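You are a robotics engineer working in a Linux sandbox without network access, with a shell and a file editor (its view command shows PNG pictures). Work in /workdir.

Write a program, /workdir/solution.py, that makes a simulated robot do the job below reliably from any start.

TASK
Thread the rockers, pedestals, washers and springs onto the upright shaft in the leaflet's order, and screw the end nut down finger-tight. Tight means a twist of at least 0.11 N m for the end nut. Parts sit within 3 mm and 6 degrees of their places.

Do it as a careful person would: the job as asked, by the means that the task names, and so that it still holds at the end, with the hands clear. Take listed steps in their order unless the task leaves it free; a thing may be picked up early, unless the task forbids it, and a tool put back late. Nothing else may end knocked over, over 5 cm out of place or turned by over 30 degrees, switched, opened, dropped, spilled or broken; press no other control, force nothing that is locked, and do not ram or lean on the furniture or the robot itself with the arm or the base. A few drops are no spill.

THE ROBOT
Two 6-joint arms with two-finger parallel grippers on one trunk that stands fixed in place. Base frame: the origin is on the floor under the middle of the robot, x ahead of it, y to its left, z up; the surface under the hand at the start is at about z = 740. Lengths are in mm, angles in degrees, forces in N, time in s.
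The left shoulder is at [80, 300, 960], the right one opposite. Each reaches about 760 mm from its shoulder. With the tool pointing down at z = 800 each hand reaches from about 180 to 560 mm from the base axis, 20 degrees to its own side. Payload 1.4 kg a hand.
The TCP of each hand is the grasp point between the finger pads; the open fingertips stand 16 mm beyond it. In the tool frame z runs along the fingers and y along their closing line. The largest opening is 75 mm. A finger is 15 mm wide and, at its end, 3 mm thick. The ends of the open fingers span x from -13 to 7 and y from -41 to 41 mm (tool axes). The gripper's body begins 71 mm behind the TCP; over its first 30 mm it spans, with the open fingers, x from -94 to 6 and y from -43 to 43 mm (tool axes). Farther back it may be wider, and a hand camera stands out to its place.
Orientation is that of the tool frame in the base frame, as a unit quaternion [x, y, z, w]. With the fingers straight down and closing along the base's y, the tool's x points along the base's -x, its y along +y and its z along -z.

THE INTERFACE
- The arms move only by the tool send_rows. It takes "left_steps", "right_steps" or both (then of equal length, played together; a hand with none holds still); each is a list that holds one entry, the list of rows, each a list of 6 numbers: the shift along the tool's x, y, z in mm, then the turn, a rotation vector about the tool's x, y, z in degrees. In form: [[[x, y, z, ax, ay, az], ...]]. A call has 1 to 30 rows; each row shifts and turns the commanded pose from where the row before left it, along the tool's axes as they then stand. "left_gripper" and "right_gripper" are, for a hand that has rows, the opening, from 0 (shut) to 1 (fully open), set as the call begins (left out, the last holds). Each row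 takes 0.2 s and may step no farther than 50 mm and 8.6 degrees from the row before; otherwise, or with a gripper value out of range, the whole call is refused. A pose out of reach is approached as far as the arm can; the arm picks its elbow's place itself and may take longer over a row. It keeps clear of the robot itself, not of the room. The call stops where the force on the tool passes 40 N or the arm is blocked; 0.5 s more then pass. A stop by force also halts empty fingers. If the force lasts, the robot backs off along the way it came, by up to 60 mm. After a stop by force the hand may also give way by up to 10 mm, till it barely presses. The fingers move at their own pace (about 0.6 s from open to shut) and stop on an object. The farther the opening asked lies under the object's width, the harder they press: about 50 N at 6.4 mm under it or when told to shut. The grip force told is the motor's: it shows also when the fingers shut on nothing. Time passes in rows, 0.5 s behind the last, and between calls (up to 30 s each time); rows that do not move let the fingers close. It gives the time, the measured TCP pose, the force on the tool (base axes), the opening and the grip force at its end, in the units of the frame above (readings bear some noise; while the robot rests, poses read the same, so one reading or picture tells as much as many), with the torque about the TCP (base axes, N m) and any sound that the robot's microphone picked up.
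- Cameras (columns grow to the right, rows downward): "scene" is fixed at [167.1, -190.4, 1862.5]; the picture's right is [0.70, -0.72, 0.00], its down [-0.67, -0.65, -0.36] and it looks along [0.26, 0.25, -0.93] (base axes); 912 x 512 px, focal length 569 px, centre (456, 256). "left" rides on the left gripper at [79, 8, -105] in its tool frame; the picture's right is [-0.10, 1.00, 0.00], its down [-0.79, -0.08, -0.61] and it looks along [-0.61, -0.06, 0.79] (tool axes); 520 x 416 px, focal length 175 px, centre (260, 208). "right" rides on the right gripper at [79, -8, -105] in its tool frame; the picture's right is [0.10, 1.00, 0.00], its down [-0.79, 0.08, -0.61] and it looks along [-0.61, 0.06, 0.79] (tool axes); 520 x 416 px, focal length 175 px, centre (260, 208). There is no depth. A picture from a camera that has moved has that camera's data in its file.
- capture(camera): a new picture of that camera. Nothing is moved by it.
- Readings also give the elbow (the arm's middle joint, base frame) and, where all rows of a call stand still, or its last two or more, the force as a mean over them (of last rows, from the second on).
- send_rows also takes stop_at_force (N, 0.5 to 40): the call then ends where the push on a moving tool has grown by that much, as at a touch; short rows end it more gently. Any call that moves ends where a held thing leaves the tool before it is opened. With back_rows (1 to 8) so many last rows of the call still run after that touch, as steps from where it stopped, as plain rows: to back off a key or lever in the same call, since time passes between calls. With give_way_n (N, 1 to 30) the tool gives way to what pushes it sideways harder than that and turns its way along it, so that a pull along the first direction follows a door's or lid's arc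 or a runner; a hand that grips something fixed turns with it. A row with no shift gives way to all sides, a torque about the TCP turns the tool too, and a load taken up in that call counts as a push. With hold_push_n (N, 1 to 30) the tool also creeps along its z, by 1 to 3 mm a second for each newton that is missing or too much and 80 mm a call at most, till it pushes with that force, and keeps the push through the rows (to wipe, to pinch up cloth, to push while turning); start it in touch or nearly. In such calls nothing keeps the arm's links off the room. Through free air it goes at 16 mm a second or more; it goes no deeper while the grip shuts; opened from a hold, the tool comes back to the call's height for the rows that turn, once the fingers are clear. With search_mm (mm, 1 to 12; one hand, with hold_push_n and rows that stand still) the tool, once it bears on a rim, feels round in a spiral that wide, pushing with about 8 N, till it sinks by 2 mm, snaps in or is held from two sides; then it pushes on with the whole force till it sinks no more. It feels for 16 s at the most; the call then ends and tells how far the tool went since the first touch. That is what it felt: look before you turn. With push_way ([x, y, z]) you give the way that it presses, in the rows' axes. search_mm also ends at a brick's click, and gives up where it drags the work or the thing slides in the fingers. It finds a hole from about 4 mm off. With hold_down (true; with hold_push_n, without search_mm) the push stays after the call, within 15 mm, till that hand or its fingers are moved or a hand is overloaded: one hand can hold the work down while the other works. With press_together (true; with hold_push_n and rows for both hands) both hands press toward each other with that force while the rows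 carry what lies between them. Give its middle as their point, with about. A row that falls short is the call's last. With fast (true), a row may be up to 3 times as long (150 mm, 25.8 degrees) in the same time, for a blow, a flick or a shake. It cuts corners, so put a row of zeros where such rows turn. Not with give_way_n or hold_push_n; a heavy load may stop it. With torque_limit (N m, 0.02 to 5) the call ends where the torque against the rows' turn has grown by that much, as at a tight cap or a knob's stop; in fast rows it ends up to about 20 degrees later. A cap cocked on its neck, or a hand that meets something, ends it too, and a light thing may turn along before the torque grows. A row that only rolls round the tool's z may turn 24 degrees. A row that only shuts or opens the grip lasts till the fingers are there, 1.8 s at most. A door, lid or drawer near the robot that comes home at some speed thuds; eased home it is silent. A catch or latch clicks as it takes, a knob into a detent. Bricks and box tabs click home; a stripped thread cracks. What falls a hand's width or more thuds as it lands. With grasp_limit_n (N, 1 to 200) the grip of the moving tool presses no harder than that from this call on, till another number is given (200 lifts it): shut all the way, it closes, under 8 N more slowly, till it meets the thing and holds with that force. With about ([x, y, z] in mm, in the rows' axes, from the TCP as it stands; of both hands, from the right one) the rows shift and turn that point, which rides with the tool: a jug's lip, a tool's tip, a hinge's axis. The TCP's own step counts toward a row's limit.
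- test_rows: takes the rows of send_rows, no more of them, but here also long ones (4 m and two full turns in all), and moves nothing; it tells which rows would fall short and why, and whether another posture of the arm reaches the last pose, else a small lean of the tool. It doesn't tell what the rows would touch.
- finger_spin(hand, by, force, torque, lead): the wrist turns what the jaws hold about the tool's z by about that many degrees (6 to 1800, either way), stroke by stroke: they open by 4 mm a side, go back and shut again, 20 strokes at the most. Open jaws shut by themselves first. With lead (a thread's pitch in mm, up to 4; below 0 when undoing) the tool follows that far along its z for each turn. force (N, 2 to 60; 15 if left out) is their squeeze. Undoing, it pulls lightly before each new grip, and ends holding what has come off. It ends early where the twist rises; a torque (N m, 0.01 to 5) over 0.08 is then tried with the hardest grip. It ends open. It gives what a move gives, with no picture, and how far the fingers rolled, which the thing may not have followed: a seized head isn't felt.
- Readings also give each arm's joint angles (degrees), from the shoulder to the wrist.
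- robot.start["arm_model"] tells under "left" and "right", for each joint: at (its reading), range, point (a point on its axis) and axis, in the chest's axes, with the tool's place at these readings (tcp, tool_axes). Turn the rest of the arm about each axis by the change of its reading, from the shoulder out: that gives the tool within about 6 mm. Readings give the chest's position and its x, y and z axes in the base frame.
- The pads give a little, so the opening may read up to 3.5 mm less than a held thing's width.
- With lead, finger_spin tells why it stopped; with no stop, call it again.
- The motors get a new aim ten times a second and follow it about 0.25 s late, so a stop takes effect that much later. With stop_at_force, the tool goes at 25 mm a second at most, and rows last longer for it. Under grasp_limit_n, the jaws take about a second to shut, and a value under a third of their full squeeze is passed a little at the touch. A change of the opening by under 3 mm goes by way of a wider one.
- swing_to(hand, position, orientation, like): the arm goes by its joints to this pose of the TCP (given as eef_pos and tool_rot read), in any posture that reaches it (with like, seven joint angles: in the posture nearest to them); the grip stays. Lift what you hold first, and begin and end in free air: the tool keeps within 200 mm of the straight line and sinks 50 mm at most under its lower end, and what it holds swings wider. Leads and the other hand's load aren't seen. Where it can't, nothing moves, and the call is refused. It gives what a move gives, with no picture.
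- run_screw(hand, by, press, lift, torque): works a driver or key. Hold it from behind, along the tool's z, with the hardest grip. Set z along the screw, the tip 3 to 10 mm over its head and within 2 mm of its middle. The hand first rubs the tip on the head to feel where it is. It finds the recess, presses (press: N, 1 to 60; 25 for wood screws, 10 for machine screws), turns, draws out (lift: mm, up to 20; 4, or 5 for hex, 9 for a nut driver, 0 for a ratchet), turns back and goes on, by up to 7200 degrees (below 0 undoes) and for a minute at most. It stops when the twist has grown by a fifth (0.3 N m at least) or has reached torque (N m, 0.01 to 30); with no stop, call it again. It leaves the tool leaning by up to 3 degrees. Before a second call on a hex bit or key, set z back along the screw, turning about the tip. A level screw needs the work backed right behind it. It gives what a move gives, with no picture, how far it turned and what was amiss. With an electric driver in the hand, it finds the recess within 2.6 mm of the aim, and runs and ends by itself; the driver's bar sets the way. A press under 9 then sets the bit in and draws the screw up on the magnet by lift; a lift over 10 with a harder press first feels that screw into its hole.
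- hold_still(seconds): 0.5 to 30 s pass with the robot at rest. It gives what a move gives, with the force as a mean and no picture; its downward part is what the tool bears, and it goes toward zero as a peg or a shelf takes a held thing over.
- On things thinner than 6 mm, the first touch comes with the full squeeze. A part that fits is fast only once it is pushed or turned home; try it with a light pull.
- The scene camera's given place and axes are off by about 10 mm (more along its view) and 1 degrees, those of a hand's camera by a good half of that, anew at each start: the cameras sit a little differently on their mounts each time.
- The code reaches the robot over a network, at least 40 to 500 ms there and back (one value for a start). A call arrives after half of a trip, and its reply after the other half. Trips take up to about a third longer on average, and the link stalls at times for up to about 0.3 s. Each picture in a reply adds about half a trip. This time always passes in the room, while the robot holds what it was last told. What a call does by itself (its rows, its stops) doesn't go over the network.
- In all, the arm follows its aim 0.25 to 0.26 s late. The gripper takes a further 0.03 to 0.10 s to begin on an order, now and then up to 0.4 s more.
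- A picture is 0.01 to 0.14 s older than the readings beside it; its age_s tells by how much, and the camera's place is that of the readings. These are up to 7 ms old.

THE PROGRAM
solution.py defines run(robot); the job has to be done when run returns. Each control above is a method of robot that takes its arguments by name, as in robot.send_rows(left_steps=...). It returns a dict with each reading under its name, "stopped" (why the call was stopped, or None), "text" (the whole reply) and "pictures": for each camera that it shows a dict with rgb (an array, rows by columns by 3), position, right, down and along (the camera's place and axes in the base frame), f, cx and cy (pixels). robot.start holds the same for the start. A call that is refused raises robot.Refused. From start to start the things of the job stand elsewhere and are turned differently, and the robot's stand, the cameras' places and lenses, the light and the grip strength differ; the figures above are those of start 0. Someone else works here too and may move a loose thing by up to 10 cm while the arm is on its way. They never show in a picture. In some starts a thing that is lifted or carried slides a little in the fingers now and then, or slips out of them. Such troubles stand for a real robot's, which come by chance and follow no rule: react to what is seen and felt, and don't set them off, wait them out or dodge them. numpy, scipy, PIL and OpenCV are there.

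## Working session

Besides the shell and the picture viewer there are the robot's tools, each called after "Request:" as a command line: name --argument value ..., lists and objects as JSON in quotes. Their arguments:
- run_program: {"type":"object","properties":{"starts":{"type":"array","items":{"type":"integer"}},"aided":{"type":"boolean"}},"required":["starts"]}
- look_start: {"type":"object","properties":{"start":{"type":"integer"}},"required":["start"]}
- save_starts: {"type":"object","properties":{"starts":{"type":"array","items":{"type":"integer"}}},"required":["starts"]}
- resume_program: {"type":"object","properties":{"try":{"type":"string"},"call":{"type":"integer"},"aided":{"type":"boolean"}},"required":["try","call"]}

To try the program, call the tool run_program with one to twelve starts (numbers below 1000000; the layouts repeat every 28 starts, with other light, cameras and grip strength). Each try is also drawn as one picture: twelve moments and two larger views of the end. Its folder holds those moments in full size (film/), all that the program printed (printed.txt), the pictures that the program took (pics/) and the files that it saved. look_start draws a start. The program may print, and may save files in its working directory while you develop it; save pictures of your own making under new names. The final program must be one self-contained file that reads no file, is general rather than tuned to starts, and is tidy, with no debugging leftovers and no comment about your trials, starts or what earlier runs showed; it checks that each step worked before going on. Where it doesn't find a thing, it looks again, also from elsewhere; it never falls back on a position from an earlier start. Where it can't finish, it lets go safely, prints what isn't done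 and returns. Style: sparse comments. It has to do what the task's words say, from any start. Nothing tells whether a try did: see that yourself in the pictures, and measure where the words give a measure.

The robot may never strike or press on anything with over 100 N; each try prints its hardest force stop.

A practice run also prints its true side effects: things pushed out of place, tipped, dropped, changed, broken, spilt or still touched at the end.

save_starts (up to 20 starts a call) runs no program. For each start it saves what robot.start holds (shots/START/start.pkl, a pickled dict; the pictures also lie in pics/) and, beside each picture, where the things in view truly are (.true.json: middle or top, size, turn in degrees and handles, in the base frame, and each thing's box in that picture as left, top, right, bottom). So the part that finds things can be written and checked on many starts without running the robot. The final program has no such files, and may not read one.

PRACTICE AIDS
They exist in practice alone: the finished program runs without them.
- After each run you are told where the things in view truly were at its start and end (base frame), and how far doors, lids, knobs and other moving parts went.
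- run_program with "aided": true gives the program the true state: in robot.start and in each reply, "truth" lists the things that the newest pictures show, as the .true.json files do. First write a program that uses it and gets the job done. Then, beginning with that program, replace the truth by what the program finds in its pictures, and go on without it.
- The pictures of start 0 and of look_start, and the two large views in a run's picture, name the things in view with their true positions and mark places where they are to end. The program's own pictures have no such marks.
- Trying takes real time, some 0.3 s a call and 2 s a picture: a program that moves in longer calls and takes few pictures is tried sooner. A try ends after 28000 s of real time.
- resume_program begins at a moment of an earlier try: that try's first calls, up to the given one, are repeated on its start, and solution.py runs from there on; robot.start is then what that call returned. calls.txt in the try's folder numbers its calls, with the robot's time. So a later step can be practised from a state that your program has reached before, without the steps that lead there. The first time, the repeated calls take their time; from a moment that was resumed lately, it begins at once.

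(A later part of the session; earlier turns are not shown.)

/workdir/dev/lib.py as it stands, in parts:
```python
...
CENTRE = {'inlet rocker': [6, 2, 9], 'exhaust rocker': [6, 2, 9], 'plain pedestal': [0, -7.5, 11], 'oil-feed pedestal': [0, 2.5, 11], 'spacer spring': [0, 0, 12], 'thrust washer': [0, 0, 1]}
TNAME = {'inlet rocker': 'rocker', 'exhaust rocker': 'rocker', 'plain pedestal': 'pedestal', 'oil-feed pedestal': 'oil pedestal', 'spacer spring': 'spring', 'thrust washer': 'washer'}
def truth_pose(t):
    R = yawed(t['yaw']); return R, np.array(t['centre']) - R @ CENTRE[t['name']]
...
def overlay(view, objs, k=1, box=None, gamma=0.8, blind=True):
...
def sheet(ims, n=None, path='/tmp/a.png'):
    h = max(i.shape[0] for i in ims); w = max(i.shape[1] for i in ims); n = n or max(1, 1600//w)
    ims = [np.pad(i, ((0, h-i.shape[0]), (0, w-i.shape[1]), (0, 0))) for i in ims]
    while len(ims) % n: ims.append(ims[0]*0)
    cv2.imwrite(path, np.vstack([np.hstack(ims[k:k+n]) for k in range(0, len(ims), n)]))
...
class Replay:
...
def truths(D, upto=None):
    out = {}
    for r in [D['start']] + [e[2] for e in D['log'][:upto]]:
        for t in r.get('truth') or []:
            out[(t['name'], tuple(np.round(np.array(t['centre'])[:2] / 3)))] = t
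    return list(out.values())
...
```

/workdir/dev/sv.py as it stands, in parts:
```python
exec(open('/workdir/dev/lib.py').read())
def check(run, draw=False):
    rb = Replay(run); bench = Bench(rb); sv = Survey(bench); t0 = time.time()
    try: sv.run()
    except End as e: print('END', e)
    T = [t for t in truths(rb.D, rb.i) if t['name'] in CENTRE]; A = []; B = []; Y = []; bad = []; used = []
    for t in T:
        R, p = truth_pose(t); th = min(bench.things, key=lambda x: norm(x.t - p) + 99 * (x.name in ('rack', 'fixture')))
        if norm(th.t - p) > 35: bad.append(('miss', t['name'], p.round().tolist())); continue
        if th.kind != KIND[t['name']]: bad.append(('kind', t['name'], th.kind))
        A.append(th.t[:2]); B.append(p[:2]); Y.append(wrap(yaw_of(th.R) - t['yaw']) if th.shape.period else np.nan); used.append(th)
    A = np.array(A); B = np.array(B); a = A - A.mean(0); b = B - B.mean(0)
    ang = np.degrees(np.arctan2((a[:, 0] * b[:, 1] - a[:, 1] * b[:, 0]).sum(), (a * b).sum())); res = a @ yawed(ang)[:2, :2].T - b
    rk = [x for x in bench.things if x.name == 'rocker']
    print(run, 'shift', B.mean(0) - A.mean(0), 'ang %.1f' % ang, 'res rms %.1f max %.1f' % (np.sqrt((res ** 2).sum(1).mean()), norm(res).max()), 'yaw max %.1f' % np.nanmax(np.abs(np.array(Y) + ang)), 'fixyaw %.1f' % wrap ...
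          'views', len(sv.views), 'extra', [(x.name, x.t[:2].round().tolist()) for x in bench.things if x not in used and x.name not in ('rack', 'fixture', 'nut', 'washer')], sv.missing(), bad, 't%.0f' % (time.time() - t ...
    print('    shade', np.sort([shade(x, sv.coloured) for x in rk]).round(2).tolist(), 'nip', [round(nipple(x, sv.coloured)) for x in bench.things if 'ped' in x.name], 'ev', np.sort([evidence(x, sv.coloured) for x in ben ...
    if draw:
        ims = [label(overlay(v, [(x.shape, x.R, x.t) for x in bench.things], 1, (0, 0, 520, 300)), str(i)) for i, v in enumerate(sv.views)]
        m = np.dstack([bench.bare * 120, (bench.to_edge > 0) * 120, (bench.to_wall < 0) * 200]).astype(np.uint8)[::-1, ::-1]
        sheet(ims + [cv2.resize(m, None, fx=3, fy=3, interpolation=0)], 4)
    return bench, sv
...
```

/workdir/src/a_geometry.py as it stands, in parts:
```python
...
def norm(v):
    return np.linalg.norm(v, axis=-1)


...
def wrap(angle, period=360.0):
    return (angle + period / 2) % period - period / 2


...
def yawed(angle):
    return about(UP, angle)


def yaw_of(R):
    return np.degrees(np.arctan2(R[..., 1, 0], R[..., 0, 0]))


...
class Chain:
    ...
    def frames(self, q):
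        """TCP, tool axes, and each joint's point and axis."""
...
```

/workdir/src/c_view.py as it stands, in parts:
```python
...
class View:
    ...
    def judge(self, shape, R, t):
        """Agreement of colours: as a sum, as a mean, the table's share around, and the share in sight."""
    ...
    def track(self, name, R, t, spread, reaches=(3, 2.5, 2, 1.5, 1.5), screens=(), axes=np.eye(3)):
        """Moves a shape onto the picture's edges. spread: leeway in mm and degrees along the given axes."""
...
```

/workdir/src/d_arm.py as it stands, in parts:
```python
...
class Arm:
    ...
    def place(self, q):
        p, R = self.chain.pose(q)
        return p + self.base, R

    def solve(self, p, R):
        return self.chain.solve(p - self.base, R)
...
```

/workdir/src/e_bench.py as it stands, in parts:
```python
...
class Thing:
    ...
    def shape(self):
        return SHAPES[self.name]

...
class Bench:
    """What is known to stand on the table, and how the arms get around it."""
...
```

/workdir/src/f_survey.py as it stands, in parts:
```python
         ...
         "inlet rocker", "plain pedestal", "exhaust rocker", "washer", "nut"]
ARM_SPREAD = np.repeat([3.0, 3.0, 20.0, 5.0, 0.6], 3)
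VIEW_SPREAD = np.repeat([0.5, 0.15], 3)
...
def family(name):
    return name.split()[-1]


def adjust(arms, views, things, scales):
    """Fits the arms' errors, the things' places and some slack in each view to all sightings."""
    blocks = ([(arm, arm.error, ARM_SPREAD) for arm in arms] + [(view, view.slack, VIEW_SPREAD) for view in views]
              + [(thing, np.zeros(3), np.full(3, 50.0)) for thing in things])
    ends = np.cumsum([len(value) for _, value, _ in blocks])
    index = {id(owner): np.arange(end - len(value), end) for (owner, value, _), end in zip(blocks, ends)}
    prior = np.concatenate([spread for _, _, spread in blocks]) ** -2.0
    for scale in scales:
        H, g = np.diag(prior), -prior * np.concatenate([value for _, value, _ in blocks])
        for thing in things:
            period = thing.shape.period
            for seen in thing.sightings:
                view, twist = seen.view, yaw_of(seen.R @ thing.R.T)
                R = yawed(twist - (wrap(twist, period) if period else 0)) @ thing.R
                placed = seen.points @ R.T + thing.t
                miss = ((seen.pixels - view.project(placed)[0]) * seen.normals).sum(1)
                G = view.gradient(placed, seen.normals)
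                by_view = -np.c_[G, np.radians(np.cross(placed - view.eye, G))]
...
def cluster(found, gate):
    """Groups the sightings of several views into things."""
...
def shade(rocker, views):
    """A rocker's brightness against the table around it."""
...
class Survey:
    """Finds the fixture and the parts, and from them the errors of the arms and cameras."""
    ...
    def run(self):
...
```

View /tmp/a.png

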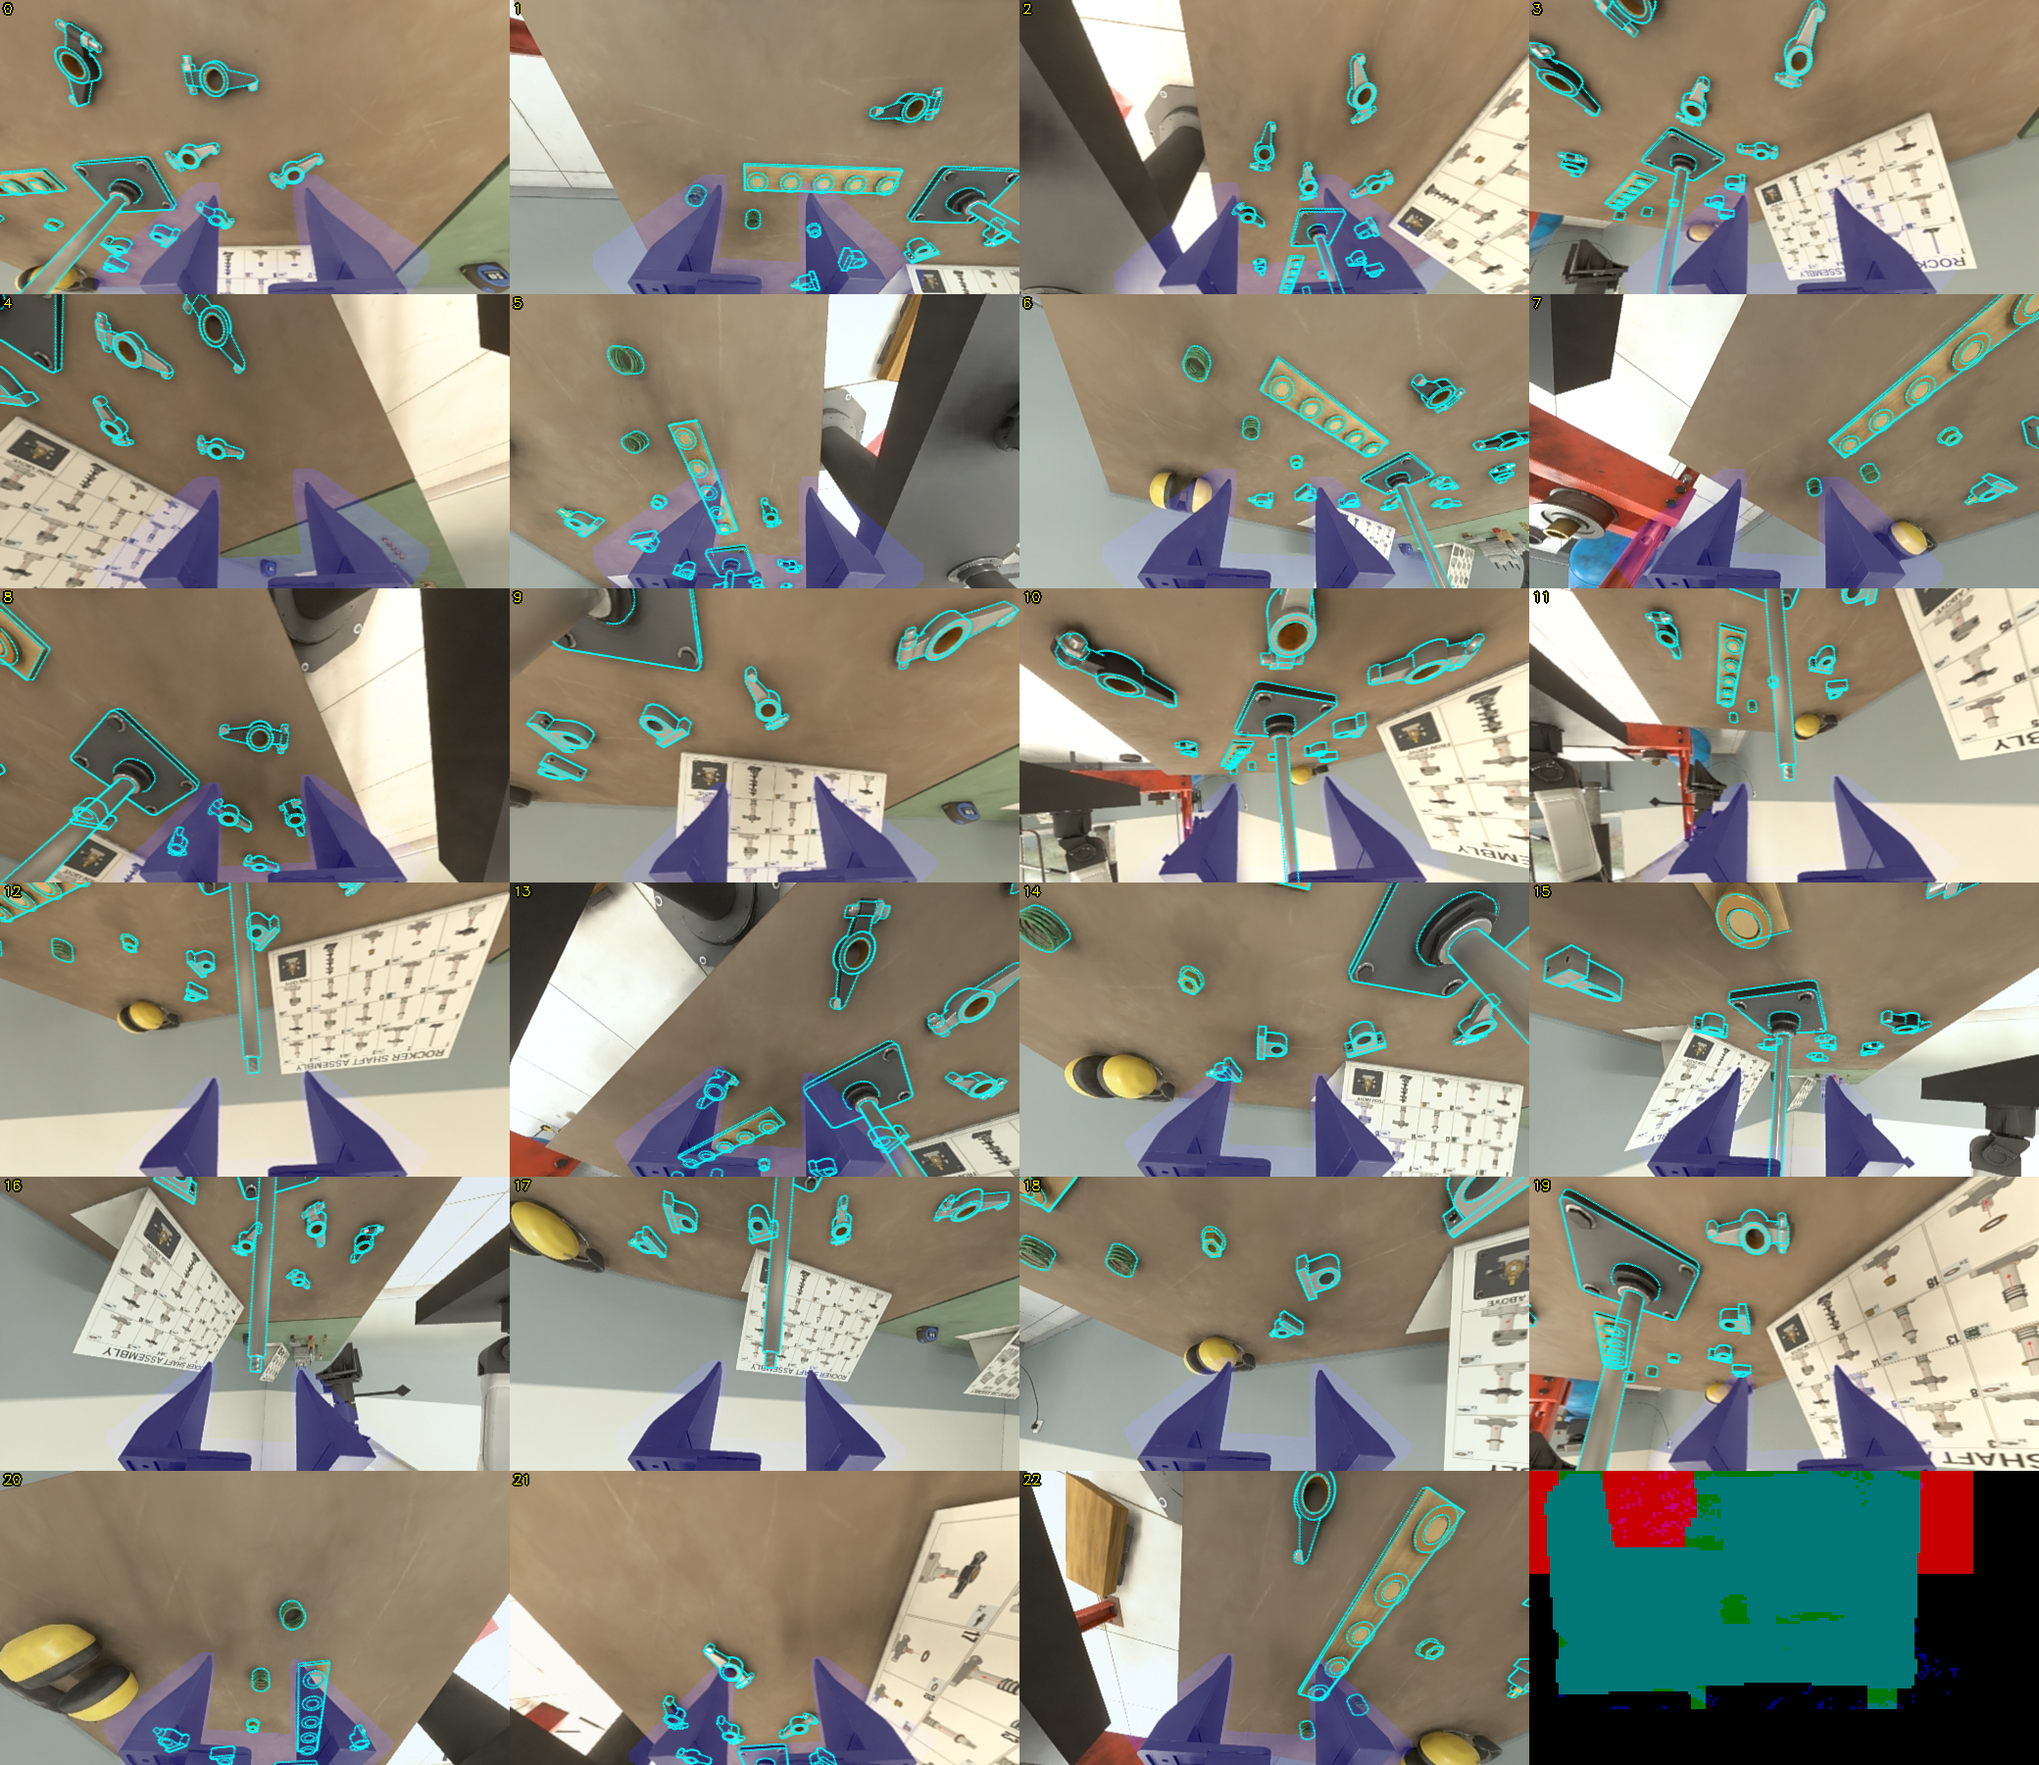

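Request:
run_program --starts '[3,5,7,9,14,18]' --aided true

```text
start 3: the program ran to its end; ended at 31 s after 12 calls; force stops 0; side effects: none; picture: runs/014_start3/film.png
truly, at the start (base frame, mm): inlet rocker middle [410.0, 5.0, 749.0], turned -139.0 degrees; plain pedestal middle [477.0, -371.0, 751.0], turned -105.0 degrees; exhaust rocker middle [711.0, 156.0, 749.0], turned 88.0 degrees; thrust washer middle [545.0, -354.0, 757.0], turned -90.0 degrees; spacer spring middle [627.0, -275.0, 752.0], turned -40.0 degrees; thrust washer middle [545.0, -302.0, 757.0], turned -90.0 degrees; inlet rocker middle [497.0, 264.0, 749.0], turned -21.0 degrees; oil-feed pedestal middle [728.0, -177.0, 751.0], turned -176.0 degrees; exhaust rocker middle [505.0, 418.0, 749.0], turned 88.0 degrees; thrust washer middle [546.0, -249.0, 757.0], turned -96.0 degrees; spacer spring middle [486.0, 129.0, 752.0], turned -175.0 degrees; thrust washer middle [545.0, -198.0, 757.0], turned -90.0 degrees; inlet rocker middle [396.0, 157.0, 749.0], turned 173.0 degrees; plain pedestal middle [459.0, -102.0, 751.0], turned 116.0 degrees; exhaust rocker middle [627.0, 136.0, 749.0], turned -22.0 degrees; thrust washer middle [545.0, -146.0, 757.0], turned -90.0 degrees
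truly, at the end (base frame, mm): inlet rocker middle [410.0, 5.0, 749.0], turned -139.0 degrees; plain pedestal middle [477.0, -371.0, 751.0], turned -105.0 degrees; exhaust rocker middle [711.0, 156.0, 749.0], turned 88.0 degrees; thrust washer middle [545.0, -354.0, 757.0], turned -90.0 degrees; spacer spring middle [627.0, -275.0, 752.0], turned -40.0 degrees; thrust washer middle [545.0, -302.0, 757.0], turned -90.0 degrees; inlet rocker middle [497.0, 264.0, 749.0], turned -21.0 degrees; oil-feed pedestal middle [728.0, -177.0, 751.0], turned -176.0 degrees; exhaust rocker middle [505.0, 418.0, 749.0], turned 88.0 degrees; thrust washer middle [546.0, -249.0, 757.0], turned -96.0 degrees; spacer spring middle [486.0, 129.0, 752.0], turned -175.0 degrees; thrust washer middle [545.0, -198.0, 757.0], turned -90.0 degrees; inlet rocker middle [396.0, 157.0, 749.0], turned 173.0 degrees; plain pedestal middle [459.0, -102.0, 751.0], turned 116.0 degrees; exhaust rocker middle [627.0, 136.0, 749.0], turned -22.0 degrees; thrust washer middle [545.0, -146.0, 757.0], turned -90.0 degrees
Traceback (most recent call last):
  File "solution.py", line 1040, in run
    try: _run(rec)
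         ~~~~^^^^^
  File "solution.py", line 1019, in run
    survey.run()
    ~~~~~~~~~~^^
  File "solution.py", line 992, in run
    raise Trouble("the fixture is nowhere to be seen")
<run_path>.Trouble: the fixture is nowhere to be seen

calls 12 cpu 16

start 5: the program ran to its end; ended at 195 s after 63 calls; force stops 0; side effects: none; picture: runs/014_start5/film.png
truly, at the start (base frame, mm): inlet rocker middle [489.0, 153.0, 749.0], turned 49.0 degrees; plain pedestal middle [417.0, -279.0, 751.0], turned 39.0 degrees; exhaust rocker middle [558.0, 271.0, 749.0], turned -29.0 degrees; thrust washer middle [545.0, -404.0, 757.0], turned -90.0 degrees; spacer spring middle [425.0, -37.0, 752.0], turned -165.0 degrees; thrust washer middle [545.0, -352.0, 757.0], turned -90.0 degrees; inlet rocker middle [585.0, 92.0, 749.0], turned -130.0 degrees; oil-feed pedestal middle [644.0, -447.0, 751.0], turned 55.0 degrees; exhaust rocker middle [653.0, -209.0, 749.0], turned -113.0 degrees; thrust washer middle [545.0, -300.0, 757.0], turned -90.0 degrees; spacer spring middle [371.0, -348.0, 752.0], turned 68.0 degrees; thrust washer middle [545.0, -248.0, 757.0], turned -90.0 degrees; inlet rocker middle [464.0, -153.0, 749.0], turned -21.0 degrees; plain pedestal middle [661.0, -310.0, 751.0], turned -113.0 degrees; exhaust rocker middle [386.0, 202.0, 749.0], turned -90.0 degrees; thrust washer middle [545.0, -196.0, 757.0], turned -90.0 degrees
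truly, at the end (base frame, mm): inlet rocker middle [489.0, 153.0, 749.0], turned 49.0 degrees; plain pedestal middle [417.0, -279.0, 751.0], turned 39.0 degrees; exhaust rocker middle [558.0, 271.0, 749.0], turned -29.0 degrees; thrust washer middle [545.0, -404.0, 757.0], turned -90.0 degrees; spacer spring middle [425.0, -37.0, 752.0], turned -165.0 degrees; thrust washer middle [545.0, -352.0, 757.0], turned -90.0 degrees; inlet rocker middle [585.0, 92.0, 749.0], turned -130.0 degrees; oil-feed pedestal middle [644.0, -447.0, 751.0], turned 55.0 degrees; exhaust rocker middle [653.0, -209.0, 749.0], turned -113.0 degrees; thrust washer middle [545.0, -300.0, 757.0], turned -90.0 degrees; spacer spring middle [371.0, -348.0, 752.0], turned 68.0 degrees; thrust washer middle [545.0, -248.0, 757.0], turned -90.0 degrees; inlet rocker middle [464.0, -153.0, 749.0], turned -21.0 degrees; plain pedestal middle [661.0, -310.0, 751.0], turned -113.0 degrees; exhaust rocker middle [386.0, 202.0, 749.0], turned -90.0 degrees; thrust washer middle [545.0, -196.0, 757.0], turned -90.0 degrees
missing ['washer']
calls 63 cpu 62

start 7: the program ran to its end; ended at 80 s after 33 calls; force stops 0; side effects: none; picture: runs/014_start7/film.png
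truly, at the start (base frame, mm): inlet rocker middle [346.0, -64.0, 749.0], turned 131.0 degrees; plain pedestal middle [773.0, -188.0, 751.0], turned -35.0 degrees; exhaust rocker middle [352.0, 322.0, 749.0], turned 36.0 degrees; thrust washer middle [445.0, -304.0, 757.0], turned -90.0 degrees; spacer spring middle [382.0, 145.0, 752.0], turned 140.0 degrees; thrust washer middle [445.0, -252.0, 757.0], turned -90.0 degrees; inlet rocker middle [320.0, 224.0, 749.0], turned -118.0 degrees; oil-feed pedestal middle [500.0, -393.0, 751.0], turned -167.0 degrees; exhaust rocker middle [340.0, 454.0, 749.0], turned 42.0 degrees; thrust washer middle [445.0, -200.0, 757.0], turned -90.0 degrees; spacer spring middle [602.0, 109.0, 752.0], turned 106.0 degrees; thrust washer middle [445.0, -148.0, 757.0], turned -90.0 degrees; inlet rocker middle [296.0, 137.0, 749.0], turned 164.0 degrees; plain pedestal middle [567.0, -78.0, 751.0], turned -34.0 degrees; exhaust rocker middle [480.0, 199.0, 749.0], turned 25.0 degrees; thrust washer middle [445.0, -96.0, 757.0], turned -90.0 degrees
truly, at the end (base frame, mm): inlet rocker middle [346.0, -64.0, 749.0], turned 131.0 degrees; plain pedestal middle [773.0, -188.0, 751.0], turned -35.0 degrees; exhaust rocker middle [352.0, 322.0, 749.0], turned 36.0 degrees; thrust washer middle [445.0, -252.0, 757.0], turned -90.0 degrees; inlet rocker middle [320.0, 224.0, 749.0], turned -118.0 degrees; oil-feed pedestal middle [500.0, -393.0, 751.0], turned -167.0 degrees; exhaust rocker middle [340.0, 454.0, 749.0], turned 42.0 degrees; thrust washer middle [445.0, -200.0, 757.0], turned -90.0 degrees; spacer spring middle [602.0, 109.0, 752.0], turned 106.0 degrees; inlet rocker middle [296.0, 137.0, 749.0], turned 164.0 degrees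; plain pedestal middle [567.0, -78.0, 751.0], turned -34.0 degrees; exhaust rocker middle [480.0, 199.0, 749.0], turned 25.0 degrees; end nut middle [362.0, -266.0, 747.0], turned 121.0 degrees; leaflet middle [777.0, 217.0, 873.0], turned -97.0 degrees
missing []
calls 33 cpu 27

start 9: the program ran to its end; ended at 73 s after 33 calls; force stops 0; side effects: none; picture: runs/014_start9/film.png
truly, at the start (base frame, mm): inlet rocker middle [520.0, 217.0, 749.0], turned 92.0 degrees; plain pedestal middle [650.0, -213.0, 751.0], turned 17.0 degrees; exhaust rocker middle [514.0, 330.0, 749.0], turned 13.0 degrees; thrust washer middle [495.0, -354.0, 757.0], turned -90.0 degrees; spacer spring middle [409.0, 54.0, 752.0], turned 179.0 degrees; thrust washer middle [495.0, -302.0, 757.0], turned -90.0 degrees; inlet rocker middle [631.0, 180.0, 749.0], turned -151.0 degrees; oil-feed pedestal middle [395.0, -146.0, 751.0], turned 27.0 degrees; exhaust rocker middle [417.0, -26.0, 749.0], turned -140.0 degrees; thrust washer middle [495.0, -250.0, 757.0], turned -90.0 degrees; spacer spring middle [554.0, -145.0, 752.0], turned -167.0 degrees; thrust washer middle [495.0, -198.0, 757.0], turned -90.0 degrees; inlet rocker middle [323.0, 71.0, 749.0], turned -82.0 degrees; plain pedestal middle [635.0, -334.0, 751.0], turned -93.0 degrees; exhaust rocker middle [404.0, 139.0, 749.0], turned 60.0 degrees; thrust washer middle [495.0, -146.0, 757.0], turned -90.0 degrees
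truly, at the end (base frame, mm): inlet rocker middle [520.0, 217.0, 749.0], turned 92.0 degrees; plain pedestal middle [650.0, -213.0, 751.0], turned 17.0 degrees; exhaust rocker middle [514.0, 330.0, 749.0], turned 13.0 degrees; thrust washer middle [495.0, -354.0, 757.0], turned -90.0 degrees; spacer spring middle [409.0, 54.0, 752.0], turned 179.0 degrees; thrust washer middle [495.0, -302.0, 757.0], turned -90.0 degrees; inlet rocker middle [631.0, 180.0, 749.0], turned -151.0 degrees; oil-feed pedestal middle [395.0, -146.0, 751.0], turned 27.0 degrees; exhaust rocker middle [417.0, -26.0, 749.0], turned -140.0 degrees; thrust washer middle [495.0, -250.0, 757.0], turned -90.0 degrees; spacer spring middle [554.0, -145.0, 752.0], turned -167.0 degrees; thrust washer middle [495.0, -198.0, 757.0], turned -90.0 degrees; inlet rocker middle [323.0, 71.0, 749.0], turned -82.0 degrees; plain pedestal middle [635.0, -334.0, 751.0], turned -93.0 degrees; exhaust rocker middle [404.0, 139.0, 749.0], turned 60.0 degrees
missing []
calls 33 cpu 29

start 14: the program ran to its end; ended at 72 s after 33 calls; force stops 0; side effects: none; picture: runs/014_start14/film.png
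truly, at the start (base frame, mm): inlet rocker middle [478.0, 209.0, 749.0], turned 28.0 degrees; plain pedestal middle [363.0, -272.0, 751.0], turned 80.0 degrees; exhaust rocker middle [401.0, 422.0, 749.0], turned -147.0 degrees; thrust washer middle [445.0, -304.0, 757.0], turned -90.0 degrees; spacer spring middle [496.0, -45.0, 752.0], turned -108.0 degrees; thrust washer middle [445.0, -252.0, 757.0], turned -90.0 degrees; inlet rocker middle [487.0, 296.0, 749.0], turned 16.0 degrees; oil-feed pedestal middle [664.0, -226.0, 751.0], turned -14.0 degrees; exhaust rocker middle [572.0, 13.0, 749.0], turned 131.0 degrees; thrust washer middle [445.0, -200.0, 757.0], turned -90.0 degrees; spacer spring middle [391.0, -350.0, 752.0], turned -71.0 degrees; thrust washer middle [445.0, -148.0, 757.0], turned -90.0 degrees; inlet rocker middle [348.0, 28.0, 749.0], turned 18.0 degrees; plain pedestal middle [292.0, -121.0, 751.0], turned 167.0 degrees; exhaust rocker middle [354.0, 256.0, 749.0], turned 120.0 degrees; thrust washer middle [445.0, -96.0, 757.0], turned -90.0 degrees
truly, at the end (base frame, mm): inlet rocker middle [478.0, 209.0, 749.0], turned 28.0 degrees; exhaust rocker middle [401.0, 422.0, 749.0], turned -147.0 degrees; thrust washer middle [445.0, -304.0, 757.0], turned -90.0 degrees; spacer spring middle [496.0, -45.0, 752.0], turned -108.0 degrees; thrust washer middle [445.0, -252.0, 757.0], turned -90.0 degrees; inlet rocker middle [487.0, 296.0, 749.0], turned 16.0 degrees; oil-feed pedestal middle [664.0, -226.0, 751.0], turned -14.0 degrees; exhaust rocker middle [572.0, 13.0, 749.0], turned 131.0 degrees; thrust washer middle [445.0, -200.0, 757.0], turned -90.0 degrees; spacer spring middle [391.0, -350.0, 752.0], turned -71.0 degrees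; inlet rocker middle [348.0, 28.0, 749.0], turned 18.0 degrees; plain pedestal middle [292.0, -121.0, 751.0], turned 167.0 degrees; exhaust rocker middle [354.0, 256.0, 749.0], turned 120.0 degrees; end nut middle [361.0, -37.0, 747.0], turned -16.0 degrees; leaflet middle [756.0, 203.0, 873.0], turned -95.0 degrees
missing []
calls 33 cpu 28

start 18: the program ran to its end; ended at 189 s after 68 calls; force stops 0; side effects: none; picture: runs/014_start18/film.png
truly, at the start (base frame, mm): inlet rocker middle [311.0, 122.0, 749.0], turned 137.0 degrees; plain pedestal middle [600.0, -169.0, 751.0], turned 80.0 degrees; exhaust rocker middle [520.0, 413.0, 749.0], turned -146.0 degrees; thrust washer middle [445.0, -204.0, 757.0], turned -90.0 degrees; spacer spring middle [639.0, -37.0, 752.0], turned -101.0 degrees; thrust washer middle [445.0, -152.0, 757.0], turned -90.0 degrees; inlet rocker middle [397.0, 461.0, 749.0], turned 32.0 degrees; oil-feed pedestal middle [632.0, 95.0, 751.0], turned 135.0 degrees; exhaust rocker middle [629.0, 401.0, 749.0], turned -6.0 degrees; thrust washer middle [445.0, -100.0, 757.0], turned -90.0 degrees; spacer spring middle [516.0, -7.0, 752.0], turned -83.0 degrees; thrust washer middle [445.0, -48.0, 757.0], turned -90.0 degrees; inlet rocker middle [358.0, -25.0, 749.0], turned 137.0 degrees; plain pedestal middle [268.0, -10.0, 751.0], turned -112.0 degrees; exhaust rocker middle [381.0, 352.0, 749.0], turned 68.0 degrees; thrust washer middle [445.0, 4.0, 757.0], turned -90.0 degrees
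truly, at the end (base frame, mm): inlet rocker middle [311.0, 122.0, 749.0], turned 137.0 degrees; plain pedestal middle [600.0, -169.0, 751.0], turned 80.0 degrees; exhaust rocker middle [520.0, 413.0, 749.0], turned -146.0 degrees; thrust washer middle [445.0, -204.0, 757.0], turned -90.0 degrees; spacer spring middle [639.0, -37.0, 752.0], turned -101.0 degrees; thrust washer middle [445.0, -152.0, 757.0], turned -90.0 degrees; inlet rocker middle [397.0, 461.0, 749.0], turned 32.0 degrees; oil-feed pedestal middle [632.0, 95.0, 751.0], turned 135.0 degrees; exhaust rocker middle [629.0, 401.0, 749.0], turned -6.0 degrees; thrust washer middle [445.0, -100.0, 757.0], turned -90.0 degrees; spacer spring middle [516.0, -7.0, 752.0], turned -83.0 degrees; thrust washer middle [445.0, -48.0, 757.0], turned -90.0 degrees; inlet rocker middle [358.0, -25.0, 749.0], turned 137.0 degrees; plain pedestal middle [268.0, -10.0, 751.0], turned -112.0 degrees; exhaust rocker middle [381.0, 352.0, 749.0], turned 68.0 degrees; thrust washer middle [445.0, 4.0, 757.0], turned -90.0 degrees
missing ['oil pedestal']
calls 68 cpu 66
```

```bash
cd /workdir; export OMP_NUM_THREADS=1; python3 - <<'E'
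import re
s=open('dev/sv.py').read()
s=s.replace("if norm(th.t - p) > 35","if norm(th.t - p) > 45").replace("np.sort([shade(x, sv.coloured) for x in rk]).round(2).tolist()","np.sort([shade(x, sv.coloured) for x in rk]).astype(float).round(2).tolist()")
s=s.replace("    if draw:","""    c = B.mean(0) - yawed(ang)[:2, :2] @ A.mean(0)
    for a in bench.arms:
        P0 = a.chain.point[0]; print('    ', a.name, 'J1 %.1f' % (a.offsets[0] + ang * a.chain.axis[0][2]), a.offsets[1:], 'base', yawed(ang) @ (P0 + a.base) + np.r_[c, 0] - P0, a.camera_shift, a.camera_turn)
    if draw:""")
open('dev/sv.py','w').write(s)
E
(python3 dev/sv.py n 014_start5 014_start7 014_start9 > /tmp/o1 &  python3 dev/sv.py n 014_start14 014_start18 013_start0 > /tmp/o2; wait); cat /tmp/o1 /tmp/o2
cat > /tmp/e.py <<'E'
exec(open('/workdir/dev/lib.py').read())
rb = Replay('014_start3'); bench = Bench(rb); sv = Survey(bench)
try: sv.run()
except Trouble: pass
print([(s.name[:4], sv.views.index(s.view), s.t[:2].round().tolist()) for s,_ in sv.found if s.name in('fixture','rack')])
sheet([overlay(v,[(s.shape,s.R,s.t) for s,_ in sv.found if s.view is v],1,(0,0,520,300)) for v in sv.views],4)
E
python3 /tmp/e.py
```

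```text
014_start5 shift [ 1.9 -4.7] ang -0.3 res rms 2.6 max 3.6 yaw max 1.3 fixyaw 0.1 views 27 extra [] ['washer'] [('miss', 'thrust washer', [545.0, -404.0, 756.0]), ('miss', 'thrust washer', [545.0, -352.0, 756.0]), ('miss', 'thrust washer', [545.0, -300.0, 756.0]), ('miss', 'thrust washer', [545.0, -248.0, 756.0]), ('miss', 'thrust washer', [545.0, -196.0, 756.0])] t66
    shade [-0.67, -0.57, -0.55, 0.19, 0.33, 0.37] nip [-1393, -419, 1001] ev [0.31, 0.49, 0.51] minsee 3 fix 19 off [3.4, 3.7] slack [0.67, 0.79, 0.9, 0.46, 0.31, 0.33]
     left J1 -0.3 [ 0.5  0.2  3.4 -0.2 -1.8] base [15.7  2.9  1.6] [-5.9  5.2 -1.6] [-0.1 -0.4 -0.1]
     right J1 0.2 [ 0.5 -0.  -2.1 -0.3 -3.7] base [-9.5 -2.2  3.8] [ 3.6 -2.6 -4.9] [ 0.2  0.6 -0.1]
014_start7 shift [5.6 6.9] ang 2.7 res rms 7.9 max 25.9 yaw max 2.7 fixyaw -0.6 views 18 extra [] [] [] t26
    shade [-0.6, -0.54, -0.52, 0.33, 0.61, 0.63] nip [-300, -697, 492] ev [-0.39, 0.57, 0.58] minsee 0 fix 17 off [3.5, 3.8] slack [1.01, 1.06, 2.09, 0.63, 0.44, 0.36]
     left J1 0.9 [ 0.2 -0.3  2.5  0.7 -2.9] base [11.1  2.7  0.3] [ 0.3 -4.4 -0.7] [-0.5 -0.8  0.3]
     right J1 -1.2 [ 1.4 -0.4  1.2 -2.5 -2.4] base [ 0.1 -5.9  5.2] [6.7 5.1 2.4] [-0.2  0.1 -0.3]
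014_start9 shift [  6.6 -18. ] ang -4.8 res rms 2.6 max 5.8 yaw max 1.5 fixyaw -0.0 views 18 extra [('rocker', [259.0, 155.0]), ('rocker', [257.0, -21.0]), ('pedestal', [720.0, 65.0]), ('pedestal', [797.0, 393.0])] [] [] t29
    shade [-0.62, -0.61, -0.58, 0.33, 0.33, 0.38, 0.5, 0.72] nip [-1033, 1161, -311, -27, -46] ev [-0.26, 0.38, 0.39] minsee 0 fix 14 off [4.6, 5.1] slack [0.39, 1.24, 0.55, 0.22, 0.29, 0.3]
     left J1 0.1 [ 0.4 -0.4  4.2  0.9  1.9] base [15.   3.7 -3.7] [  6.5  -3.5 -15.8] [0.3 0.4 0. ]
     right J1 0.3 [ 0.2 -0.2  1.5  2.  -1.2] base [ 3.9  3.7 -0.9] [-2.6 -0.3  1.2] [-0.3  0.4 -0. ]
014_start14 shift [-0.1 -6. ] ang -2.3 res rms 1.9 max 3.1 yaw max 1.6 fixyaw 0.1 views 18 extra [('rocker', [671.0, 221.0]), ('pedestal', [787.0, 46.0])] [] [] t28
    shade [-0.55, -0.47, -0.37, 0.37, 0.38, 0.42, 0.64] nip [-974, 178, -789, -261] ev [0.33, 0.48, 0.49] minsee 0 fix 17 off [2.9, 2.8] slack [0.46, 0.75, 0.83, 0.42, 0.2, 0.25]
     left J1 -0.6 [ 0.   0.1 -0.2 -1.7 -0.7] base [ 0.1  3.3 -0.3] [-2.3 -1.5 -5.3] [0.6 0.3 0.1]
     right J1 0.5 [ 0.3 -0.2  0.6  1.9  2.3] base [ 1.5 -1.4  0. ] [ 2.4  3.5 -1.9] [-0.3  0.3 -0. ]
014_start18 shift [-7.6  5. ] ang 2.1 res rms 6.2 max 21.9 yaw max 179.2 fixyaw -0.1 views 30 extra [] ['oil pedestal'] [('kind', 'oil-feed pedestal', 'inlet rocker')] t68
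    shade [-0.54, -0.53, -0.46, 0.3, 0.33, 0.4, 0.41] nip [-2515, -956] ev [-0.0, 0.1, 0.19] minsee 0 fix 19 off [3.3, 4.3] slack [0.75, 1.12, 1.17, 0.48, 0.22, 0.27]
     left J1 0.6 [ 0.7 -0.7  3.3  1.9  0.7] base [ 9.3  1.8 -1.4] [-1.   4.6  7.4] [-0.1 -0.2 -0.2]
     right J1 0.1 [ 0.4 -0.6 -4.3  1.  -3.2] base [-22.8  -1.8  -0.3] [ 1.9 -0.8 -5.3] [-0.3 -0.1 -0.1]
013_start0 shift [ -9.6 -15.8] ang -4.2 res rms 2.0 max 3.7 yaw max 1.4 fixyaw -0.2 views 23 extra [] [] [] t45
    shade [-0.6, -0.47, -0.42, 0.33, 0.38, 0.41] nip [141, -995, -715] ev [0.45, 0.55, 0.6] minsee 1 fix 18 off [5.7, 3.5] slack [0.61, 0.67, 1.06, 0.25, 0.25, 0.29]
     left J1 -0.9 [ 0.  -0.1 -5.7 -2.5 -0.5] base [-25.3   4.2   3.5] [ 7.4 -3.5 -1.5] [0.3 0.2 0.1]
     right J1 -0.7 [-0.1  0.4  1.9 -0.8  2.6] base [ 8.7 -2.4 -1.8] [ 6.4 -0.2 -5.9] [ 0.1 -0.   0.1]
[('rack', 3, [577.0, -277.0]), ('rack', 5, [537.0, -256.0]), ('rack', 6, [539.0, -267.0]), ('rack', 7, [517.0, -244.0])]
```

View /tmp/a.png

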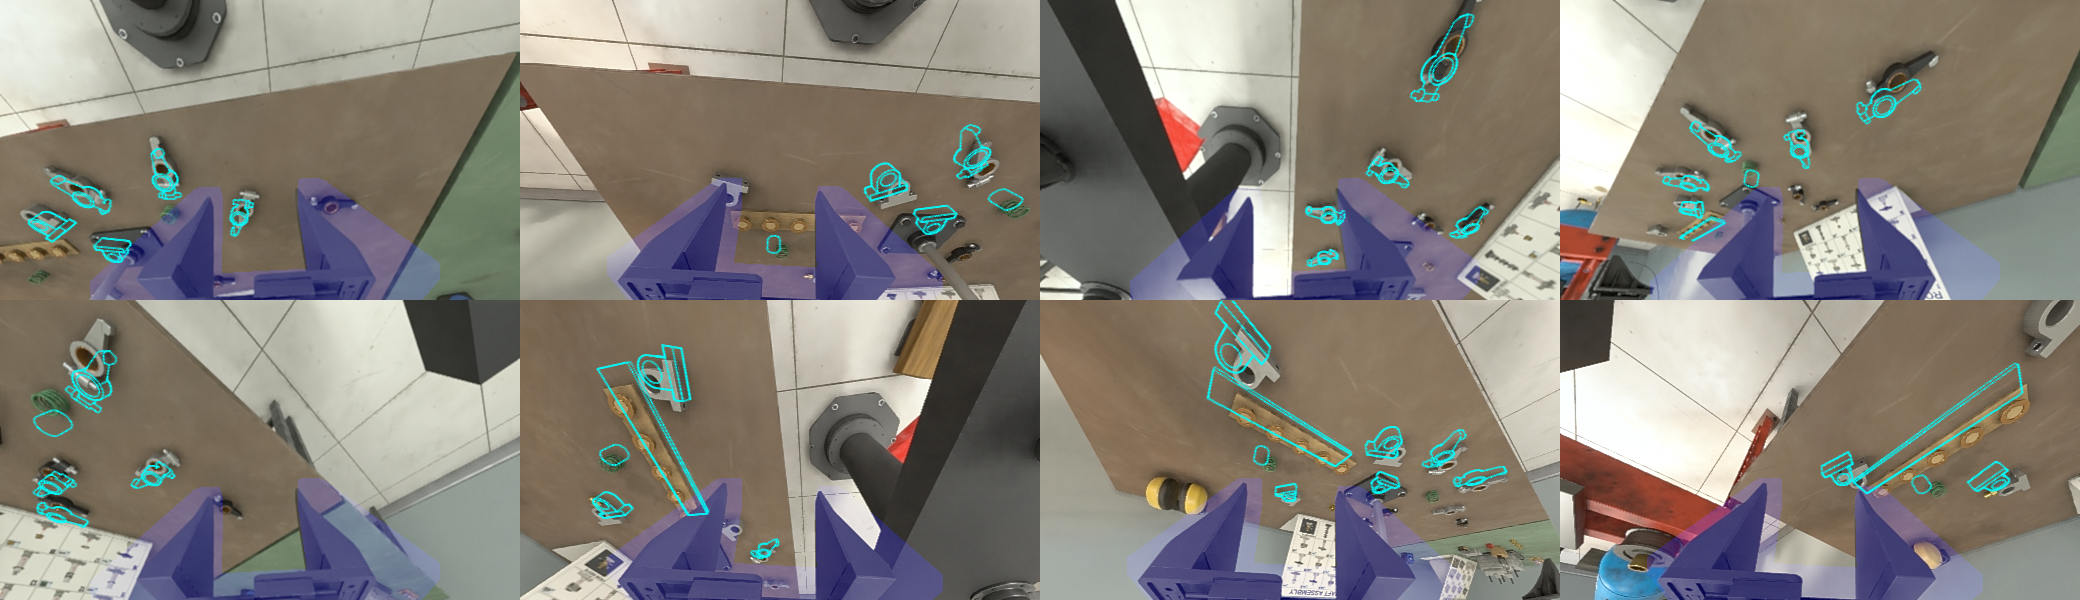

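```bash
cd /workdir; export OMP_NUM_THREADS=1; python3 - <<'E'
s=open('src/d_arm.py').read()
s=s.replace('''        return p + self.base, R

    def solve''','''        return p + self.base, R

    def solve''')
open('src/d_arm.py','w').write(s)
s=open('src/f_survey.py').read()
s=s.replace('''ARM_SPREAD = np.repeat([3.0, 3.0, 20.0, 5.0, 0.6], 3)''','''ARM_SPREAD = np.repeat([0.7, 3.0, 4.0, 4.5, 0.5], 3)''')
s=s.replace('''    prior = np.concatenate([spread for _, _, spread in blocks]) ** -2.0
    for scale in scales:
        H, g = np.diag(prior), -prior * np.concatenate([value for _, value, _ in blocks])
''','''    prior = np.diag(1 / np.concatenate([spread for _, _, spread in blocks]))
    for arm in arms:
        # The errors turn the hand far more than they shift its tip.
        p, _, points, axes = arm.chain.frames(arm.chain.at)
        at = index[id(arm)]
        prior[np.ix_(at[6:9], at[:6])] = np.radians(np.cross(axes, p - points)).T / ARM_SPREAD[6]
    for scale in scales:
        H = prior.T @ prior
        g = -H @ np.concatenate([value for _, value, _ in blocks])
''')
open('src/f_survey.py','w').write(s)
E
cat > /tmp/e.py <<'E'
exec(open('/workdir/dev/lib.py').read())
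for run in sys.argv[1:]:
    rb = Replay(run,33); bench = Bench(rb); sv = Survey(bench)
    try: sv.run()
    except (Trouble,End): pass
    T=[t for t in truths(rb.D) if t['name'] in CENTRE]
    things=cluster(sv.found,14); print(run,len(sv.coloured))
    for th in things:
        rows=[]
        for v in sv.coloured:
            tot,mean,around,share=v.judge(th.shape,th.R,th.t); d=norm(th.middle-v.eye)
            if share>0.6 and d<600:
                s=v.track(th.name,th.R,th.t,[3,3,1,.5,.5,3],(2,1.5))
                rows.append((share*(200/d)**2,mean,around,s.support,tot*(d/v.f)**2))
        r=np.array(rows or [[1,0,0,0,0]]); m=np.average(r[:,1:],0,r[:,0])
        ok=any(family(TNAME[t['name']])==th.name and norm(truth_pose(t)[1][:2]-th.t[:2])<14 and (not th.shape.period or abs(wrap(t['yaw']-yaw_of(th.R)))<15) for t in T)
        if not ok or m[0]<.55 or m[2]<.6 or m[1]<.7: print('  ','ok ' if ok else 'BAD',th.name,th.t[:2].round(),len(th.sightings),len(rows),'mean %.2f around %.2f supp %.2f area %.0f'%tuple(m))
E
(python3 /tmp/e.py 014_start5 014_start7 014_start9 > /tmp/o1 &  python3 /tmp/e.py 014_start14 014_start18 013_start0 > /tmp/o2; wait); cat /tmp/o1 /tmp/o2
```

```text
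014_start5 8
   BAD nut [ 499. -245.] 1 4 mean 0.78 around 0.76 supp 0.82 area 534
   BAD rack [ 544. -324.] 3 3 mean 0.61 around 0.77 supp 0.36 area 11120
   BAD nut [ 500. -246.] 3 4 mean 0.77 around 0.76 supp 0.84 area 517
   BAD rack [ 545. -369.] 1 3 mean 0.37 around 0.91 supp 0.40 area 7400
   BAD pedestal [ 667. -480.] 1 1 mean 0.65 around 0.88 supp 0.40 area 2799
   BAD pedestal [ 661. -296.] 1 4 mean 0.78 around 0.95 supp 0.44 area 2704
   BAD fixture [275. -26.] 1 1 mean 0.98 around 0.57 supp 0.31 area 4828
   BAD pedestal [611. 107.] 1 3 mean 0.54 around 0.91 supp 0.45 area 1314
   BAD fixture [744. 366.] 1 1 mean 0.53 around 0.76 supp 0.50 area 4174
   BAD fixture [572. -43.] 1 1 mean 0.80 around 0.73 supp 0.85 area 11362
   BAD pedestal [554. -67.] 1 2 mean 0.92 around 0.67 supp 0.41 area 4042
014_start7 8
   BAD nut [ 364. -270.] 3 4 mean 0.73 around 0.95 supp 0.76 area 616
   BAD nut [ 365. -275.] 1 4 mean 0.55 around 0.87 supp 0.60 area 448
   BAD rack [ 448. -205.] 1 3 mean 0.91 around 0.98 supp 0.66 area 15728
   BAD rack [ 449. -237.] 2 3 mean 0.64 around 0.91 supp 0.54 area 10413
   ok  rocker [477. 199.] 2 3 mean 0.47 around 0.98 supp 0.71 area 1714
   BAD rack [ 448. -145.] 1 4 mean 0.63 around 0.81 supp 0.58 area 10964
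   ok  rocker [301. 141.] 2 4 mean 0.47 around 0.99 supp 0.69 area 2690
   BAD pedestal [ 578. -102.] 1 3 mean 0.60 around 0.87 supp 0.43 area 3827
   BAD fixture [474.  51.] 3 4 mean 0.89 around 0.87 supp 0.76 area 11765
   BAD rocker [ 792. -180.] 1 3 mean 0.23 around 0.80 supp 0.53 area 595
014_start9 8
   BAD nut [ 428. -270.] 4 4 mean 0.79 around 1.00 supp 0.91 area 545
   BAD rack [ 498. -258.] 3 3 mean 0.87 around 0.93 supp 0.66 area 14062
   ok  rocker [513. 332.] 4 4 mean 0.55 around 1.00 supp 0.71 area 1184
   BAD rack [ 499. -200.] 1 2 mean 0.65 around 0.88 supp 0.56 area 10958
   BAD rocker [265. 157.] 1 3 mean 0.60 around 0.25 supp 0.15 area 3564
   ok  rocker [419. -22.] 1 5 mean 0.18 around 0.97 supp 0.80 area 721
   BAD pedestal [520. 217.] 1 3 mean 0.23 around 0.88 supp 0.42 area 418
   BAD fixture [522.   5.] 3 4 mean 0.83 around 0.83 supp 0.88 area 9994
   BAD rocker [267. -20.] 1 3 mean 0.64 around 0.53 supp 0.27 area 2253
   ok  rocker [636. 186.] 3 3 mean 0.53 around 1.00 supp 0.67 area 1752
   BAD rocker [265.   8.] 1 2 mean 0.66 around 0.39 supp 0.17 area 2995
   BAD pedestal [452. -11.] 1 4 mean 0.41 around 0.51 supp 0.36 area 1757
   BAD pedestal [795. 402.] 1 1 mean 0.76 around 0.77 supp 0.42 area 2025
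014_start14 8
   ok  rocker [406. 428.] 2 2 mean 0.51 around 1.00 supp 0.70 area 1194
   BAD rack [ 443. -204.] 3 3 mean 0.91 around 0.95 supp 0.66 area 16084
   BAD rack [ 444. -156.] 1 4 mean 0.66 around 0.85 supp 0.52 area 12005
   BAD nut [360. -38.] 4 6 mean 0.72 around 0.97 supp 0.67 area 1072
   BAD fixture [470.  53.] 4 4 mean 0.82 around 0.78 supp 0.77 area 11925
   BAD nut [360. -38.] 2 6 mean 0.75 around 0.97 supp 0.71 area 1090
   BAD rocker [677. 210.] 1 4 mean 0.79 around 0.47 supp 0.29 area 2377
   BAD nut [ 743. -350.] 1 0 mean 0.00 around 0.00 supp 0.00 area 0
   BAD pedestal [ 304. -122.] 1 4 mean 0.32 around 0.75 supp 0.27 area 2149
014_start18 13
   ok  rocker [380. 348.] 4 6 mean 0.39 around 0.96 supp 0.58 area 834
   ok  rocker [524. 423.] 2 3 mean 0.14 around 0.94 supp 0.43 area 422
   ok  spring [645. -45.] 1 2 mean 0.79 around 0.61 supp 0.89 area 956
   BAD fixture [477. 140.] 2 6 mean 0.89 around 0.44 supp 0.35 area 10877
   BAD rack [ 447. -160.] 2 4 mean 0.19 around 0.77 supp 0.40 area 2516
   BAD rack [ 448. -105.] 2 4 mean 0.29 around 0.67 supp 0.51 area 1425
   BAD nut [548.  35.] 2 6 mean -0.12 around 0.54 supp 0.41 area -129
   BAD rocker [429. 118.] 1 8 mean 0.50 around 0.42 supp 0.23 area 2128
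   BAD pedestal [ 627. -171.] 1 5 mean 0.85 around 0.74 supp 0.38 area 2758
   ok  spring [522. -12.] 3 5 mean 0.77 around 0.50 supp 0.90 area 961
   BAD pedestal [665.  99.] 1 3 mean 0.75 around 0.49 supp 0.45 area 2858
013_start0 12
   ok  rocker [299. 103.] 1 5 mean -0.01 around 0.85 supp 0.44 area -150
   ok  rocker [301. 119.] 1 6 mean -0.16 around 0.79 supp 0.41 area -596
   ok  rocker [329. 250.] 4 4 mean 0.44 around 0.98 supp 0.57 area 1156
   ok  rocker [554. 196.] 3 7 mean 0.41 around 0.91 supp 0.54 area 860
   BAD nut [ 559. -186.] 3 3 mean 0.83 around 1.00 supp 0.90 area 835
   ok  rocker [419. 190.] 4 5 mean 0.62 around 0.94 supp 0.57 area 1887
   BAD pedestal [412. 182.] 1 6 mean -0.16 around 0.84 supp 0.30 area -980
   ok  pedestal [599.  53.] 3 4 mean 0.73 around 0.85 supp 0.51 area 2554
   BAD rack [ 445. -197.] 3 3 mean 0.85 around 0.87 supp 0.63 area 14993
   ok  rocker [ 336. -110.] 3 4 mean 0.48 around 0.99 supp 0.69 area 1736
   BAD rocker [423. 206.] 1 6 mean 0.02 around 0.80 supp 0.34 area 642
   BAD rack [ 445. -137.] 1 6 mean 0.43 around 0.76 supp 0.39 area 7681
   BAD pedestal [478.  99.] 1 8 mean 0.83 around 0.37 supp 0.25 area 4273
   BAD rocker [560. 211.] 2 7 mean -0.02 around 0.85 supp 0.38 area 335
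   BAD pedestal [459.  28.] 1 7 mean 1.00 around 0.16 supp 0.27 area 4126
   BAD fixture [467.  51.] 2 6 mean 0.76 around 0.60 supp 0.32 area 9302
```

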